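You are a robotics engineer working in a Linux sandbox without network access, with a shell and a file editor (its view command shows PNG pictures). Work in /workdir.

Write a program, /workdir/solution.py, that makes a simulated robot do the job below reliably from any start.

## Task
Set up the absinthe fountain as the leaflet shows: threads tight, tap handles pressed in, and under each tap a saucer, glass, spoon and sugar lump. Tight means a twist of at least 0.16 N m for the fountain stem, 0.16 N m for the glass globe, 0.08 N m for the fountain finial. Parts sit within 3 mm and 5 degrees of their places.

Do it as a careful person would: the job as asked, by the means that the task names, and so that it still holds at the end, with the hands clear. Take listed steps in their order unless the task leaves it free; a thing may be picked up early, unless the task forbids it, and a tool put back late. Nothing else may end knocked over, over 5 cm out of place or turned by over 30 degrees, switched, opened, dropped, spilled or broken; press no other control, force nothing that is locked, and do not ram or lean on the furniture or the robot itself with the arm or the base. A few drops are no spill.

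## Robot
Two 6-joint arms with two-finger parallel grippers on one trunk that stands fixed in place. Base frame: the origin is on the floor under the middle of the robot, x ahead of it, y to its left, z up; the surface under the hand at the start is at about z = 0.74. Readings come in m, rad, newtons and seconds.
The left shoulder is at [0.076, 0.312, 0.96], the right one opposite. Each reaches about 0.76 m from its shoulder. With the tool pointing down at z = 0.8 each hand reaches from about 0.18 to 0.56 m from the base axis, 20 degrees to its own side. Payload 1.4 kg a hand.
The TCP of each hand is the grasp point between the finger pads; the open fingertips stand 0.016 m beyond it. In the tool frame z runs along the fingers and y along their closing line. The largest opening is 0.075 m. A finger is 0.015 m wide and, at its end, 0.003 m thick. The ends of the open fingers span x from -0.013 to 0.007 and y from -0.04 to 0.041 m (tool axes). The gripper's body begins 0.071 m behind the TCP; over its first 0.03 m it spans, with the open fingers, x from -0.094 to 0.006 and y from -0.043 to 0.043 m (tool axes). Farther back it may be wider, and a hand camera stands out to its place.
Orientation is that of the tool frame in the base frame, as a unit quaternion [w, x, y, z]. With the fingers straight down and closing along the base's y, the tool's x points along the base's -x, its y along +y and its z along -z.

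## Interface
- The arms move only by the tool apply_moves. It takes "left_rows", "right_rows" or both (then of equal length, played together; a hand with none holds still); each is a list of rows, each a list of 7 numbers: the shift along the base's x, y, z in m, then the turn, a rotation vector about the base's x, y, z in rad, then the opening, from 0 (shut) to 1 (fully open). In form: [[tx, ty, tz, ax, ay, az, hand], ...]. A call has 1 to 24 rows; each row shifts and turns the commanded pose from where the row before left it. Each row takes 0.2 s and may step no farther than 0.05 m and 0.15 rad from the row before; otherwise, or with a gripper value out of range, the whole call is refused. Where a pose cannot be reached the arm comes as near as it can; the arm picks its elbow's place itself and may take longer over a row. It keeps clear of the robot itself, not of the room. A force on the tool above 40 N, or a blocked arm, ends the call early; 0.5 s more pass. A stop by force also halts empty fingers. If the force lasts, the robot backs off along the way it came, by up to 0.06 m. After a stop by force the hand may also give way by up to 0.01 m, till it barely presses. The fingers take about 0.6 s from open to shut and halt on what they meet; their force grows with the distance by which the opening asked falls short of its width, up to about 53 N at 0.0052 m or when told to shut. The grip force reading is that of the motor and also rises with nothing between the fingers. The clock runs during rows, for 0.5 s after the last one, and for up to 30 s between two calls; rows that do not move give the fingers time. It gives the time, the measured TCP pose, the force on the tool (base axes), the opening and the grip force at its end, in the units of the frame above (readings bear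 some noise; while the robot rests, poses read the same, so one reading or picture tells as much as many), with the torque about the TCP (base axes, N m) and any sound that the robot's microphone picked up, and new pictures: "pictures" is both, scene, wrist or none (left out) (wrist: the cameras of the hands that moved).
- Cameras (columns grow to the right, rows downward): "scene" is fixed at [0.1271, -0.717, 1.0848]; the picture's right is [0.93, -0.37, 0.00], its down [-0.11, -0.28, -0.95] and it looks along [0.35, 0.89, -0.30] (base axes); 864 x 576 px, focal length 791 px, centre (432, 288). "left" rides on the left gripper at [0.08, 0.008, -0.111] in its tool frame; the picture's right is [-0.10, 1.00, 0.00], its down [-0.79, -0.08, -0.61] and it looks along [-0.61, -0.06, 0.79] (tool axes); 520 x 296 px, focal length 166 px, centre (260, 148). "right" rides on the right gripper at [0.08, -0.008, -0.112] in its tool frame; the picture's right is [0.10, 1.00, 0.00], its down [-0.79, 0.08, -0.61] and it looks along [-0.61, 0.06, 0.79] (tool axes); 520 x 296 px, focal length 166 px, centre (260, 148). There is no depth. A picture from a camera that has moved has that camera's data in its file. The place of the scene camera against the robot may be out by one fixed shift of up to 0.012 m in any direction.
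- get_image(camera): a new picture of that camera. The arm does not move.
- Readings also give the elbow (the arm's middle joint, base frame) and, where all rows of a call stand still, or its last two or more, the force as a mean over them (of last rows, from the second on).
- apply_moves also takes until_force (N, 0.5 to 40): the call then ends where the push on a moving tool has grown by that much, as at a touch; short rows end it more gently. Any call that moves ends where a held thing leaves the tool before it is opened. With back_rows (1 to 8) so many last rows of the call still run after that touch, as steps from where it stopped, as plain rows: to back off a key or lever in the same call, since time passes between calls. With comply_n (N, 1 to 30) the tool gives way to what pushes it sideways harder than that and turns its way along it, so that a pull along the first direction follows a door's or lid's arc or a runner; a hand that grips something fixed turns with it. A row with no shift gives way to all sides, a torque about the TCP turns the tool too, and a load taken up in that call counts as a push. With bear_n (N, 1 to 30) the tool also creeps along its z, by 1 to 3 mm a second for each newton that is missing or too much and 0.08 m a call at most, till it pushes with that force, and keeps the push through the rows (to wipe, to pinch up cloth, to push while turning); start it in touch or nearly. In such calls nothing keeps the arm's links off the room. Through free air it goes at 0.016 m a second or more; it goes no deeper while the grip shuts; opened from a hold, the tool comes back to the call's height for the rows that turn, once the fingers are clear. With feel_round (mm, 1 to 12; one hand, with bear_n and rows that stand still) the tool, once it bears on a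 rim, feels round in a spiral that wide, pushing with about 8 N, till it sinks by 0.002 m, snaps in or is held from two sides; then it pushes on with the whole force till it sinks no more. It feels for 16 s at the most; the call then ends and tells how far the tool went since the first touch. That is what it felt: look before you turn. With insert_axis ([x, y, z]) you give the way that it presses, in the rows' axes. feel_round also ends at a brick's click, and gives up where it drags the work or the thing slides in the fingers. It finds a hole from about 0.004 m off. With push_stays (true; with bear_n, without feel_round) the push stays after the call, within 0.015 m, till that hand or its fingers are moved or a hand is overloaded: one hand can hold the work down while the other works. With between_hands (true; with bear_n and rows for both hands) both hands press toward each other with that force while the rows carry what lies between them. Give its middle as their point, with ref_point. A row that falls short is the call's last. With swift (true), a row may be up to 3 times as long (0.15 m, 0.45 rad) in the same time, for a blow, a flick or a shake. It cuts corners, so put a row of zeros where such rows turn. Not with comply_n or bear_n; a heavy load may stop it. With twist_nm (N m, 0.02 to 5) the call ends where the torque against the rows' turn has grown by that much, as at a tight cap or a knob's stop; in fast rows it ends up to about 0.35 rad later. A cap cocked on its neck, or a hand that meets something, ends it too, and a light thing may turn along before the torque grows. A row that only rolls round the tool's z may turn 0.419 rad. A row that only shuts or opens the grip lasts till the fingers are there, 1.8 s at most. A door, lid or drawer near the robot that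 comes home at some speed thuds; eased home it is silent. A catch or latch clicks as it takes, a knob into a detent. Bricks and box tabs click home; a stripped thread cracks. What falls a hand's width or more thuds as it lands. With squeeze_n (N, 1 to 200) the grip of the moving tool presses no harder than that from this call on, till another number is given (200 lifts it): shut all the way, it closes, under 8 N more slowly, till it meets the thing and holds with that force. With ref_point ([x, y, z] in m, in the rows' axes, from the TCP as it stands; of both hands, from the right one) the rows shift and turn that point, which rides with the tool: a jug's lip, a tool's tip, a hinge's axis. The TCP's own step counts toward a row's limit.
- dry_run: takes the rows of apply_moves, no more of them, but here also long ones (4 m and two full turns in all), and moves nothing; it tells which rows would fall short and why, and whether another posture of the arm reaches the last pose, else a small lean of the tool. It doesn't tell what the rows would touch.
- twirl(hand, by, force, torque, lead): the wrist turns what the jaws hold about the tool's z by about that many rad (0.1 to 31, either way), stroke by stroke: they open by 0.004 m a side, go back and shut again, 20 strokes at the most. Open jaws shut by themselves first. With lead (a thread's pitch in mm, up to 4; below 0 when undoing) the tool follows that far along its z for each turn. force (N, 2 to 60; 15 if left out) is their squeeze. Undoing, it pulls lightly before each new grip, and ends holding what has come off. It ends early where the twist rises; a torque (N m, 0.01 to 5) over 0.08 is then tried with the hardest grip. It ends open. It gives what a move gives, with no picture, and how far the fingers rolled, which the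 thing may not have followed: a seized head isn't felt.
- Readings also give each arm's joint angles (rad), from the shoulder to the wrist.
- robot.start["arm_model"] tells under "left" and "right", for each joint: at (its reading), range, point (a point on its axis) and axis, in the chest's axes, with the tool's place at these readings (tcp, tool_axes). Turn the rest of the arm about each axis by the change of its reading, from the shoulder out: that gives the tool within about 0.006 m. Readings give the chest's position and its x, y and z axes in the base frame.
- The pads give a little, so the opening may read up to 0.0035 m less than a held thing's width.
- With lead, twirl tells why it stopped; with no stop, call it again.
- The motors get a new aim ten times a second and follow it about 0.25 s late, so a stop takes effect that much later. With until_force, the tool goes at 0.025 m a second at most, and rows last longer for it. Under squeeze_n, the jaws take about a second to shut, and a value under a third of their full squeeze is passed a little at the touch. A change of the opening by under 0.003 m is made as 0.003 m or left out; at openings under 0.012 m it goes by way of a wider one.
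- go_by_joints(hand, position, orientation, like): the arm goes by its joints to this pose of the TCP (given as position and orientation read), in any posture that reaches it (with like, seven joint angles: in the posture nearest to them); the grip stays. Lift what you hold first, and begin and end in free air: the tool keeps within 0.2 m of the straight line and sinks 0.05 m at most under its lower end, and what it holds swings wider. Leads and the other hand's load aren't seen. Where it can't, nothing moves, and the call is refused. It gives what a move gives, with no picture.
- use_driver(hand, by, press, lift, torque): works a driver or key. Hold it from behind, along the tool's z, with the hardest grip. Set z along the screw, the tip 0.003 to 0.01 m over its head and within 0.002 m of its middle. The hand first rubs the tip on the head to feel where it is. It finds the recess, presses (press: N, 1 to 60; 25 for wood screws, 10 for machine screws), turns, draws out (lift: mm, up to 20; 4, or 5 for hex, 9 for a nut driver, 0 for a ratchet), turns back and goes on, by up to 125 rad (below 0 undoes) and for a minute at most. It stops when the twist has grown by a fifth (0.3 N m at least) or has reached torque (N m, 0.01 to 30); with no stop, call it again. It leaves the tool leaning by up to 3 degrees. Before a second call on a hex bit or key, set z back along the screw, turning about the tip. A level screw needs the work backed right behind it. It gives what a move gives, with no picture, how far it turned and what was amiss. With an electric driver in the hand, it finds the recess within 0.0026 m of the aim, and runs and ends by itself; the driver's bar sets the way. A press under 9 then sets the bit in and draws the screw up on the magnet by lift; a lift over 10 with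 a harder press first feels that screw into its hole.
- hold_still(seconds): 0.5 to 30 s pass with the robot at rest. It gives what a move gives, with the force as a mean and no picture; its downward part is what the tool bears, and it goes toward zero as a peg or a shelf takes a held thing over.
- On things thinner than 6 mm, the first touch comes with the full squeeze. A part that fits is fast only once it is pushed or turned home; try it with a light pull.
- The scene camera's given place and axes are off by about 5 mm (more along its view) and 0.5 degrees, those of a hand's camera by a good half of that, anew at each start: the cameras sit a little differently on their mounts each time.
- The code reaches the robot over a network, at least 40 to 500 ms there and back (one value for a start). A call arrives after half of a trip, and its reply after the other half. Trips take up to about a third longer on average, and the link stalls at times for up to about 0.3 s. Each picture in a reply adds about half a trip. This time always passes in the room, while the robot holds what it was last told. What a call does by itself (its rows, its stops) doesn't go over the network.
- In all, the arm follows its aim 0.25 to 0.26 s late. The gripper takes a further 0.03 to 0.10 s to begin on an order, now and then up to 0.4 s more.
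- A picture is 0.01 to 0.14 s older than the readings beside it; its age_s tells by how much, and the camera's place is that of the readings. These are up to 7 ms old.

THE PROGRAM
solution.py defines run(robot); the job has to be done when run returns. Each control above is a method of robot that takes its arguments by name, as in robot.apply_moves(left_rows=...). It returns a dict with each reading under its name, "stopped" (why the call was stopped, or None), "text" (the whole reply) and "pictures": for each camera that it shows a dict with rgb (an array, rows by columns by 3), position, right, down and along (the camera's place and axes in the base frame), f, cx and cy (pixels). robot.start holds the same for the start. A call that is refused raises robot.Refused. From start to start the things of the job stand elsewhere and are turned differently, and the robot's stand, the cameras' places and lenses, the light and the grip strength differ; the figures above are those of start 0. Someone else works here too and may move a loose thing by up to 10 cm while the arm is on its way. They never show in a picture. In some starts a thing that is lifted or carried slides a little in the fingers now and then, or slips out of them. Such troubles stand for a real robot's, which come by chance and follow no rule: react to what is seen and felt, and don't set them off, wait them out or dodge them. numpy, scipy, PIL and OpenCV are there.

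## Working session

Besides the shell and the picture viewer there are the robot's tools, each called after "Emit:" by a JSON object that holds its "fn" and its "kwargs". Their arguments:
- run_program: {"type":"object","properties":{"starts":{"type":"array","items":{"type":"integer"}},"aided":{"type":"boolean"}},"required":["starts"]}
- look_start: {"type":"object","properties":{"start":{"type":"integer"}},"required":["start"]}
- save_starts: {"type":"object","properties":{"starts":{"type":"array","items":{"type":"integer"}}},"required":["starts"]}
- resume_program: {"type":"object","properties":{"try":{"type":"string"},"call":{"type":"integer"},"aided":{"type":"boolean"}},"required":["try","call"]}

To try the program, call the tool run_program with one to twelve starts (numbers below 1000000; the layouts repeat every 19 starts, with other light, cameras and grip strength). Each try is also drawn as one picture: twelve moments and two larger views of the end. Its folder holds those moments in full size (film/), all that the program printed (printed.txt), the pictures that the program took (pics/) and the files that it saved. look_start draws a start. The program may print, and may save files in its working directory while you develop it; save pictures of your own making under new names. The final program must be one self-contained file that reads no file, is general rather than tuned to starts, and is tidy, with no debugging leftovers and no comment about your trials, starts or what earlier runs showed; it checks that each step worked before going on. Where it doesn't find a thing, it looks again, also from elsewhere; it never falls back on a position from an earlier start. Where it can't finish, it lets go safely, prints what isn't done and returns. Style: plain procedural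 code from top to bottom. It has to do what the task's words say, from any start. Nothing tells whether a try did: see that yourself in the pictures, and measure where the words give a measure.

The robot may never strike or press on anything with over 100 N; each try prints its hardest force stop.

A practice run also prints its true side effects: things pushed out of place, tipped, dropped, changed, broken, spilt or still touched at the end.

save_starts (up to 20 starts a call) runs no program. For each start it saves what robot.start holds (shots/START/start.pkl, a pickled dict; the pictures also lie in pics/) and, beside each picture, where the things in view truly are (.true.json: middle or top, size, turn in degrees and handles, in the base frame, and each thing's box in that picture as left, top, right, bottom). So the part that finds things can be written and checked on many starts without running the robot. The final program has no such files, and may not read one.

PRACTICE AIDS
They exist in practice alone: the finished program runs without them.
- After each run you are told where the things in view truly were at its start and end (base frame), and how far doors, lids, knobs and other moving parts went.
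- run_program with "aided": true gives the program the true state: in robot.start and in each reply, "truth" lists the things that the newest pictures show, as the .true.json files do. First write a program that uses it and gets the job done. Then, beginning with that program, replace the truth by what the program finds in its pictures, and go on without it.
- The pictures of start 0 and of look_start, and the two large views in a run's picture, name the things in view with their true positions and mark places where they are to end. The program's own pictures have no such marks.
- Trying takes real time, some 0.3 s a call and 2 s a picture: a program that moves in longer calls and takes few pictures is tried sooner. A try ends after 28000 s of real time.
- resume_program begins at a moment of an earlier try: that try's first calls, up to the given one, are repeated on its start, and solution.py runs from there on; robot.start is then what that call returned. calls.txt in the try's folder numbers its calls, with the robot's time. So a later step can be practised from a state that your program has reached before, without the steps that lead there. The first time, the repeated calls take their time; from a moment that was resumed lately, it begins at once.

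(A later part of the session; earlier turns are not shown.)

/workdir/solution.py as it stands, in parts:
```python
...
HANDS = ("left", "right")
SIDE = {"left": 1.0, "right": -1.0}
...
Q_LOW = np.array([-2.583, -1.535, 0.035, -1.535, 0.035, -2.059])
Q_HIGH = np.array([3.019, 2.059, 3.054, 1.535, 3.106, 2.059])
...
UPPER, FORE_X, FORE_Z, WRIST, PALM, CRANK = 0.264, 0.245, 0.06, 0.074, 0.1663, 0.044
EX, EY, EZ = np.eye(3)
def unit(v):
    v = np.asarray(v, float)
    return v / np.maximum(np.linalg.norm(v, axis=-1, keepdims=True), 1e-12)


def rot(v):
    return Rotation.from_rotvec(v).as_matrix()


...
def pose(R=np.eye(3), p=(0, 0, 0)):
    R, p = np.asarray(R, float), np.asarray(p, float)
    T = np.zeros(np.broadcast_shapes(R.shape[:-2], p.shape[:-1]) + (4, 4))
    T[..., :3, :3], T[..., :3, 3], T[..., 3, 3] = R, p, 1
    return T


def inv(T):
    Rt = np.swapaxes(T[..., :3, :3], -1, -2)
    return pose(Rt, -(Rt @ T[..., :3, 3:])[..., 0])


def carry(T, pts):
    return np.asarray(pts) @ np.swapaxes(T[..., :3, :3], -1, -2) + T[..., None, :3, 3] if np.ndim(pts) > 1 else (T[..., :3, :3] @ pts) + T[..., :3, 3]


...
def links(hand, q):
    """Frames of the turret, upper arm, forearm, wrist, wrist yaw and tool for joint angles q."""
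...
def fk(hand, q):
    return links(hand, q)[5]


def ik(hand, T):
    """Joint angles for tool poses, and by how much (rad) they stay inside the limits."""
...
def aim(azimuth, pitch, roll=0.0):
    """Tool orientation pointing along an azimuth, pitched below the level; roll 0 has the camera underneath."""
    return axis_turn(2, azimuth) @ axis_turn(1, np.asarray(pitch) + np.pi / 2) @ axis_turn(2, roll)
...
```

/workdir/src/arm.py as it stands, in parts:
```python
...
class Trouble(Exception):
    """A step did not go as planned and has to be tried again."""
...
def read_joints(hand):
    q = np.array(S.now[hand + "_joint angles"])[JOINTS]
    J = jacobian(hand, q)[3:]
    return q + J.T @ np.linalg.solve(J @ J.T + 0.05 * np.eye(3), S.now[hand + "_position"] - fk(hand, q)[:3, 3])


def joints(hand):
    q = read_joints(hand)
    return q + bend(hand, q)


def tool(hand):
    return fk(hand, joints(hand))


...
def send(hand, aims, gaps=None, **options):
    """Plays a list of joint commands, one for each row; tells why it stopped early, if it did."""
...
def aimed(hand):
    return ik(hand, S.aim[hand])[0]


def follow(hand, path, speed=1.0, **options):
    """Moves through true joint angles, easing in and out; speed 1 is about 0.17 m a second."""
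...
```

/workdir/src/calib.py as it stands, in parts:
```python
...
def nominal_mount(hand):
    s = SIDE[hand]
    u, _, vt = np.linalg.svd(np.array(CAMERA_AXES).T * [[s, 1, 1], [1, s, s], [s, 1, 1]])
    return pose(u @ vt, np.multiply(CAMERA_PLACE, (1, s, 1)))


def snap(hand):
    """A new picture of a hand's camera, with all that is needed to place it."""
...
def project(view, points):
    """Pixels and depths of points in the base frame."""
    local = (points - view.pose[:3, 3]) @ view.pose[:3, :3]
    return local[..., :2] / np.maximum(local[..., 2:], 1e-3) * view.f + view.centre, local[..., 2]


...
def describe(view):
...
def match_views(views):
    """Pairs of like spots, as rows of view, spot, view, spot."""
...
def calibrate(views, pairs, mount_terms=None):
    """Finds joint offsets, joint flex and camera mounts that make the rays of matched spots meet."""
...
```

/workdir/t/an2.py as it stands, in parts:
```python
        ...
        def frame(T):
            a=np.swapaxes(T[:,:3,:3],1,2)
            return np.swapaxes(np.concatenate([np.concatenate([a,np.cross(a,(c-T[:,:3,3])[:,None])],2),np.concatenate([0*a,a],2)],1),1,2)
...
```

```bash
cd /workdir; cat > src/solid.py <<'E'
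def lathe(profile, place=np.eye(4)):
    """A solid of revolution from its outline, given as (radius, height) in mm, counterclockwise."""
    outline = np.array(profile, float) / 1000
    low, cell = np.array([0, outline[:, 1].min() - 0.004]), 0.0004
    r, z = np.meshgrid(np.arange(0, outline[:, 0].max() + 0.004, cell), np.arange(low[1], outline[:, 1].max() + 0.004, cell),
                       indexing="ij")
    grid, distance, inside = np.stack([r, z], -1), np.full(r.shape, np.inf), np.zeros(r.shape, bool)
    for a, b in zip(outline, np.roll(outline, -1, 0)):
        if a[0] + b[0] > 0:
            along = np.clip((grid - a) @ (b - a) / ((b - a) @ (b - a)), 0, 1)
            distance = np.minimum(distance, np.linalg.norm(grid - a - along[..., None] * (b - a), axis=-1))
        if a[1] != b[1]:
            inside ^= ((a[1] > z) != (b[1] > z)) & (r < a[0] + (z - a[1]) * (b[0] - a[0]) / (b[1] - a[1]))
    top = outline.max(0)
    return Bag(outline=outline, place=place, table=np.float32(np.where(inside, -distance, distance)), low=low, cell=cell,
               box=np.array([[-top[0], -top[0], outline[:, 1].min()], [top[0], top[0], top[1]]]))


def prism(corners, bottom, top, place=np.eye(4)):
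    """A slab with a convex outline, given counterclockwise in mm."""
    corners = np.array(corners, float) / 1000
    normals = unit(np.roll(corners, -1, 0) - corners)[:, ::-1] * (1, -1)
    return Bag(outline=None, corners=corners, normals=normals, place=place,
               box=np.array([[*corners.min(0), bottom / 1000], [*corners.max(0), top / 1000]]))


def block(low, high, place=np.eye(4)):
    return prism([(low[0], low[1]), (high[0], low[1]), (high[0], high[1]), (low[0], high[1])], low[2], high[2], place)


def at(x=0, y=0, z=0, turn=(0, 0, 0)):
    """A pose from mm and a rotation vector in degrees."""
    return pose(rot(rad(turn)), np.array([x, y, z]) / 1000)


def piece_distance(piece, p):
    if piece.outline is None:
        side = (p[:, :2] @ piece.normals.T - (piece.corners * piece.normals).sum(1)).max(1)
        level = np.maximum(piece.box[0, 2] - p[:, 2], p[:, 2] - piece.box[1, 2])
        return np.hypot(np.maximum(side, 0), np.maximum(level, 0)) + np.minimum(np.maximum(side, level), 0)
    cells = (np.stack([np.hypot(p[:, 0], p[:, 1]), p[:, 2]], 1) - piece.low) / piece.cell
    kept = np.clip(cells, 0, np.array(piece.table.shape) - 1)
    return np.hypot(np.linalg.norm(cells - kept, axis=1) * piece.cell, near := piece.table[tuple(np.rint(kept).astype(int).T)]) * np.sign(near + 1e-9)


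def piece_points(piece, spacing=0.009):
    """Points spread over a piece's surface."""
    def along(corners):
        return np.concatenate([np.linspace(a, b, int(np.linalg.norm(b - a) / spacing) + 1, endpoint=False)
                               for a, b in zip(corners, np.roll(corners, -1, 0))])
    if piece.outline is None:
        ring = along(piece.corners)
        return np.concatenate([np.c_[ring, np.full(len(ring), z)] for z in piece.box[:, 2]])
    rings, last = [], np.full(2, np.inf)
    for r, z in along(piece.outline):
        if r > 0 and np.hypot(r - last[0], z - last[1]) > spacing / 2.5:
            a = np.linspace(0, 2 * np.pi, int(4 * r / spacing) + 5, endpoint=False) + len(rings)
            rings.append(np.c_[r * np.cos(a), r * np.sin(a), np.full(len(a), z)])
            last = (r, z)
    return np.concatenate(rings)


def shape(*pieces, **traits):
    corners = np.concatenate([carry(p.place, np.stack(np.meshgrid(*p.box.T), -1).reshape(-1, 3)) for p in pieces])
    return Bag(pieces=pieces, corners=corners, centre=(corners.min(0) + corners.max(0)) / 2, points=None, **traits)


def surface(form):
    if form.points is None:
        form.points = np.concatenate([carry(p.place, piece_points(p)) for p in form.pieces])
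    return form.points


def distance_to(thing, points, reach=0.1):
    """Signed distances from points to a thing; those beyond reach come back as reach."""
    corners = carry(thing.pose, thing.shape.corners)
    low, high = corners.min(0) - reach, corners.max(0) + reach
    near = np.nonzero((points[:, 1] > low[1]) & (points[:, 1] < high[1]) & (points[:, 2] < high[2]))[0]
    near = near[(points[near, 0] > low[0]) & (points[near, 0] < high[0]) & (points[near, 2] > low[2])]
    result = np.full(len(points), reach)
    if len(near):
        close = points[near]
        result[near] = np.minimum(reach, np.min([piece_distance(p, carry(inv(thing.pose @ p.place), close)) for p in thing.shape.pieces], 0))
    return result
E
cat > src/plan.py <<'E'
FINGER_LAYERS = [(14.5, -9, 3), (10.5, -12, 4), (6, -16, 5), (0.5, -21, 6.5), (-6, -27, 8.5), (-14, -35, 11),
                 (-24, -44, 14), (-36, -58, 18), (-53, -94, 24)]
FINGER_BALLS = np.array([(x, thick / 2, z, thick / 2) for z, back, thick in FINGER_LAYERS
                         for x in np.linspace(6 - thick / 2, back + thick / 2, 5 if z > -50 else 6)]) / 1000
PALM_BALLS = np.array([(x, y, -81, 15) for x in (-9, -32, -56, -79) for y in (-32, -11, 11, 32)]
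                      + [(-44, 0, z, 32) for z in (-110, -135, -160)] + [(-82, 0, -105, 16)]
                      + [(x, 0, -120, 8) for x in (0, 20, 40, 60)]) / 1000
ARM_BALLS = [(1, [(0, 0, z, 0.045) for z in (0.08, 0.14, 0.2)] + [(0, 0, UPPER, 0.058)]),
             (2, [(x, 0, FORE_Z, 0.043) for x in (0.05, 0.1, 0.15, 0.2)] + [(FORE_X, 0, FORE_Z, 0.047)]),
             (3, [(0.035, 0, 0.02, 0.04), (WRIST, 0, 0.055, 0.04), (WRIST, 0, 0.005, 0.04)])]
ARM_COUNT = sum(len(balls) for _, balls in ARM_BALLS)


def hand_balls(hand, opening):
    """Balls (x, y, z, radius) that fill the gripper and its camera, in the tool frame."""
    finger = FINGER_BALLS + (0, opening / 2, 0, 0)
    return np.concatenate([finger, finger * (1, -1, 1, 1), PALM_BALLS, [(0.088, 0.008 * SIDE[hand], -0.121, 0.021)]])


def arm_balls(hand, q, opening):
    frames = links(hand, q)
    groups = [(k, np.array(balls)) for k, balls in ARM_BALLS] + [(5, hand_balls(hand, opening))]
    return np.concatenate([carry(frames[k], b[:, :3]) for k, b in groups], -2), np.concatenate([b[:, 3] for _, b in groups])


def other(hand):
    return HANDS[hand == "left"]


def world_pose(thing):
    return thing.pose if thing.hand is None else tool(thing.hand) @ thing.in_hand


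def room_for(points, radii, skip=(), cap=0.04):
    """Least distance from each row of balls to the things in the room."""
    flat = points.reshape(-1, 3)
    least = np.full(len(flat), np.inf)
    for name, thing in S.things.items():
        if name not in skip:
            least = np.minimum(least, distance_to(thing, flat, cap + radii.max()))
    return np.minimum((least.reshape(points.shape[:-1]) - radii).min(-1), cap)


def room_between(points, radii, others, other_radii, cap=0.04):
    flat = points.reshape(-1, 3)
    least = np.full(len(flat), np.inf)
    near = np.nonzero(((flat > others.min(0) - 0.15) & (flat < others.max(0) + 0.15)).all(1))[0]
    for part in np.array_split(near, len(near) // 8000 + 1):
        square = (flat[part] ** 2).sum(1)[:, None] + (others ** 2).sum(1) - 2 * flat[part] @ others.T
        least[part] = (np.sqrt(np.maximum(square, 0)) - other_radii).min(1)
    return np.minimum((least.reshape(points.shape[:-1]) - radii).min(-1), cap)


def clearance(hand, q, opening=None, skip=(), load=True, partner=True):
    """Room left round an arm and what it holds, for each row of true joint angles."""
    q, held = np.atleast_2d(q), S.held[hand]
    points, radii = arm_balls(hand, q, S.gap[hand] if opening is None else opening)
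    skip = tuple(skip) + ((held.name,) if held else ())
    result = room_for(points, radii, skip)
    own = points[:, ARM_COUNT:]
    base = np.array([0.06, 0.3 * SIDE[hand]])
    result = np.minimum(result, (np.linalg.norm(own[..., :2] - base, axis=-1) - radii[ARM_COUNT:] - 0.05).min(1))
    result = np.minimum(result, (own[..., 0] - radii[ARM_COUNT:] - np.where(own[..., 2] < 0.87, 0.14, 0.09)).min(1))
    cargo = carry(fk(hand, q) @ held.in_hand, surface(held.shape)) if held and load else None
    if cargo is not None:
        result = np.minimum(result, room_for(cargo, np.zeros(1), skip))
        result = np.minimum(result, cargo[..., 0].min(1) - 0.14)
    if partner:
        others = arm_balls(other(hand), joints(other(hand)), S.gap[other(hand)])
        result = np.minimum(result, room_between(points, radii, *others))
        if cargo is not None:
            result = np.minimum(result, room_between(cargo[:, ::3], 0.002, *others))
    return result


def limit_room(hand, q):
    """How far (rad) the motors stay inside their limits for true joint angles."""
    read = q - S.offset[hand]
    return np.minimum(read - Q_LOW, Q_HIGH - read).min(-1)


def solve(hand, T):
    """True joint angles for true tool poses, with the room that the limits leave (below 0: out of reach)."""
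    q, inside = ik(hand, T)
    stretch = np.where(inside < np.minimum(q - Q_LOW, Q_HIGH - q).min(-1), inside, 1.0)
    return q, np.minimum(limit_room(hand, q) - 0.03, np.minimum(stretch, q[..., 2] - 0.36))


def between(a, b, step=0.012):
    count = int(np.abs(b - a) @ [0.55, 0.6, 0.45, 0.28, 0.2, 0.13] / step) + 2
    return np.linspace(a, b, count)


def route(hand, goal, margin=0.02, skip=()):
    """A path of joint angles from where the arm is to the goal that keeps clear of everything known."""
    start = joints(hand)
    ends = fk(hand, np.array([start, goal]))[:, :3, 3]
    tight = np.minimum(clearance(hand, [start, goal], skip=skip) - 0.002, margin)

    def free(a, b):
        line = between(a, b)
        for q in (line[len(line) // 8::4], line):
            away = np.linalg.norm(fk(hand, q)[:, None, :3, 3] - ends, axis=-1) + 0.05 * np.abs(q[:, None] - [start, goal]).max(-1)
            if (clearance(hand, q, skip=skip) < np.minimum((tight + 0.15 * away).min(1), margin)).any():
                return False
        return True

    if free(start, goal):
        return np.array([goal])
    trees = [[(start, None)], [(goal, None)]]
    for turn in range(400):
        grown, facing = trees[turn % 2], trees[1 - turn % 2]
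        seed = grown[rng.integers(len(grown))][0] if turn % 4 < 2 or turn < 12 else (start + goal) / 2
        T = fk(hand, seed)
        scatter = rng.choice([0.3, 1.0, 2.0])
        shift = rng.normal(size=3) * 0.03 * scatter + rng.uniform(0, 0.1) * EZ - rng.uniform(0, 0.08) * T[:3, 2]
        q, inside = solve(hand, pose(rot(rng.normal(size=3) * 0.15 * scatter) @ T[:3, :3], T[:3, 3] + shift))
        if inside < 0 or clearance(hand, q, skip=skip)[0] < min(tight.min() + 0.003, margin):
            continue
        k = int(np.argmin([len(between(node, q)) for node, _ in grown]))
        if not free(grown[k][0], q):
            continue
        grown.append((q, grown[k]))
        for link in sorted(facing, key=lambda node: len(between(node[0], q)))[:2]:
            if free(q, link[0]):
                halves = [[], []]
                for half, node in zip(halves, (grown[-1], link) if turn % 2 == 0 else (link, grown[-1])):
                    while node:
                        half.append(node[0])
                        node = node[1]
                path = halves[0][::-1] + halves[1]
                for i in range(len(path) - 2, 0, -1):
                    if free(path[i - 1], path[i + 1]):
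                        del path[i]
                return np.array(path[1:])
    raise Trouble(f"no clear way for the {hand} arm")


def travel(hand, goal, speed=1.0, margin=0.02, skip=()):
    """Moves by a clear route to true joint angles."""
    stopped = follow(hand, route(hand, goal, margin, skip), speed)
    note_load(hand)
    if stopped and np.linalg.norm(tool(hand)[:3, 3] - fk(hand, goal)[:3, 3]) > 0.02:
        raise Trouble(f"the {hand} arm was held up: {stopped}")


def note_load(hand):
    if S.held[hand]:
        S.held[hand].pose = tool(hand) @ S.held[hand].in_hand


def add_thing(name, form, place):
    S.things[name] = Bag(name=name, shape=form, pose=place, hand=None, in_hand=None, mass=getattr(form, "mass", 0.0))
    return S.things[name]


def set_gap(hand, opening, **options):
    send(hand, aimed(hand), opening, **options)


def hand_mask(view):
    """Where the hand hides the room in its own camera's picture."""
    mask = np.zeros(view.rgb.shape[:2], np.uint8)
    balls = hand_balls(view.hand, view.gap)[:-5]
    pixels, depth = project(view, carry(view.tool, balls[:, :3]))
    for (u, v), d, r in zip(pixels, depth, balls[:, 3]):
        cv2.circle(mask, (int(u), int(v)), int((r + 0.003) / d * view.f * 1.1), 1, -1)
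    return mask > 0
E
cat > src/survey.py <<'E'
TABLE_Z = 0.74
SURVEY = {
    "left": [(0.32, 0.40, 0.93, 10, 100, 10), (0.34, 0.50, 0.95, -50, 90, -40), (0.42, 0.61, 0.95, -30, 50, -30),
             (0.40, 0.68, 0.94, 30, 70, 20), (0.45, 0.58, 0.94, 40, 60, -20), (0.32, 0.58, 1.15, 10, 50, 60),
             (0.38, 0.56, 0.93, -10, 40, -10), (0.30, 0.49, 0.93, -10, 55, -70), (0.45, 0.30, 0.93, 30, 45, -40),
             (0.45, 0.33, 0.93, -60, 90, 50), (0.45, 0.11, 0.93, -60, 45, 20), (0.35, 0.11, 0.93, 0, 65, -10),
             (0.35, 0.19, 1.15, 0, 50, 50), (0.36, 0.15, 0.93, 40, 35, 70), (0.42, 0.10, 0.93, -60, 90, -50)],
    "right": [(0.34, -0.35, 0.95, 90, 85, 60), (0.40, -0.38, 0.93, 60, 40, 20), (0.45, -0.28, 0.93, 70, 95, -50),
              (0.41, -0.01, 1.15, 50, 55, -100), (0.39, 0.11, 0.93, 60, 75, -70), (0.43, 0.15, 1.05, 20, 35, -50),
              (0.38, 0.10, 0.93, 60, 40, -100), (0.40, -0.02, 0.93, 40, 70, 20), (0.29, 0.01, 0.95, -40, 90, -30),
              (0.37, 0.11, 0.93, 50, 75, 50), (0.36, -0.03, 0.95, 10, 45, 70), (0.40, -0.20, 0.93, 50, 40, 60),
              (0.46, -0.10, 0.93, 0, 62, 0), (0.46, -0.26, 0.93, 0, 62, 0), (0.33, -0.22, 0.93, 0, 85, 0)]}


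def rest_joints(hand):
    return solve(hand, pose(aim(rad(35) * SIDE[hand], rad(75)), (0.27, 0.47 * SIDE[hand], 1.03)))[0]


def park(hand):
    if np.abs(joints(hand) - rest_joints(hand)).max() > 0.1:
        travel(hand, rest_joints(hand))


def begin(robot):
    S.robot, S.now, S.things, S.views = robot, robot.start, {}, []
    for hand in HANDS:
        S.offset[hand], S.flex[hand], S.mount[hand] = np.zeros(6), USUAL_FLEX.copy(), nominal_mount(hand)
        S.held[hand], S.gap[hand], S.aim[hand] = None, gap(hand), fk(hand, read_joints(hand))
    add_thing("table", shape(block((150, -1500, 0), (1500, 1500, 1000 * TABLE_Z))), np.eye(4))
    add_thing("unknown", shape(block((200, -1500, 700), (1500, 1500, 885)), block((560, -1500, 700), (1500, 1500, 1020))), np.eye(4))


def survey():
    """Looks over the table from many sides and calibrates both arms from those pictures."""
    park("right")
    for hand in HANDS:
        for k, (x, y, z, *angles) in enumerate(SURVEY[hand]):
            S.gap[hand] = MAX_GAP * (k % 2)
            travel(hand, solve(hand, pose(aim(*rad(angles)), (x, y, z)))[0], 1.05, 0.012)
            send(hand, [aimed(hand)] * 2)
            S.views.append(snap(hand))
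            describe(S.views[-1])
        park(hand)
    S.pairs = match_views(S.views)
    S.pairs = S.pairs[calibrate(S.views, S.pairs)]
E
echo head kin solid arm calib plan survey > src/ORDER
cat > t/mk.py <<'E'
import sys
parts=["import os\nos.environ['OPENBLAS_NUM_THREADS']='1'\n"]+[open(f'/workdir/src/{m}.py').read().strip('\n') for m in open('/workdir/src/ORDER').read().split()]
parts+=[open('/workdir/t/'+f).read() for f in sys.argv[1:]]
open('/workdir/solution.py','w').write('\n\n\n'.join(parts)+'\n')
E
cat > t/ex4.py <<'E'
import pickle,time
def run(robot):
    np.set_printoptions(precision=3,suppress=True,linewidth=200)
    begin(robot);t=time.process_time()
    survey();print('cpu',time.process_time()-t,S.now['clock'],len(S.pairs))
    sc=np.r_[[57.3]*15,[1000]*3];print(S.calibration.x[:36].reshape(2,18)*sc);print(np.sqrt(np.diag(S.calibration.doubt)).reshape(2,18)*sc)
    sp=robot.get_image(camera='scene')
    pickle.dump(dict(views=S.views,pairs=S.pairs,offset=S.offset,flex=S.flex,mount=S.mount,cal=S.calibration,scene=sp['pictures']['scene'],now=S.now,aim=S.aim,gap=S.gap),open('survey.pkl','wb'))
E
python3 t/mk.py ex4.py
```

```text
(no output)
```

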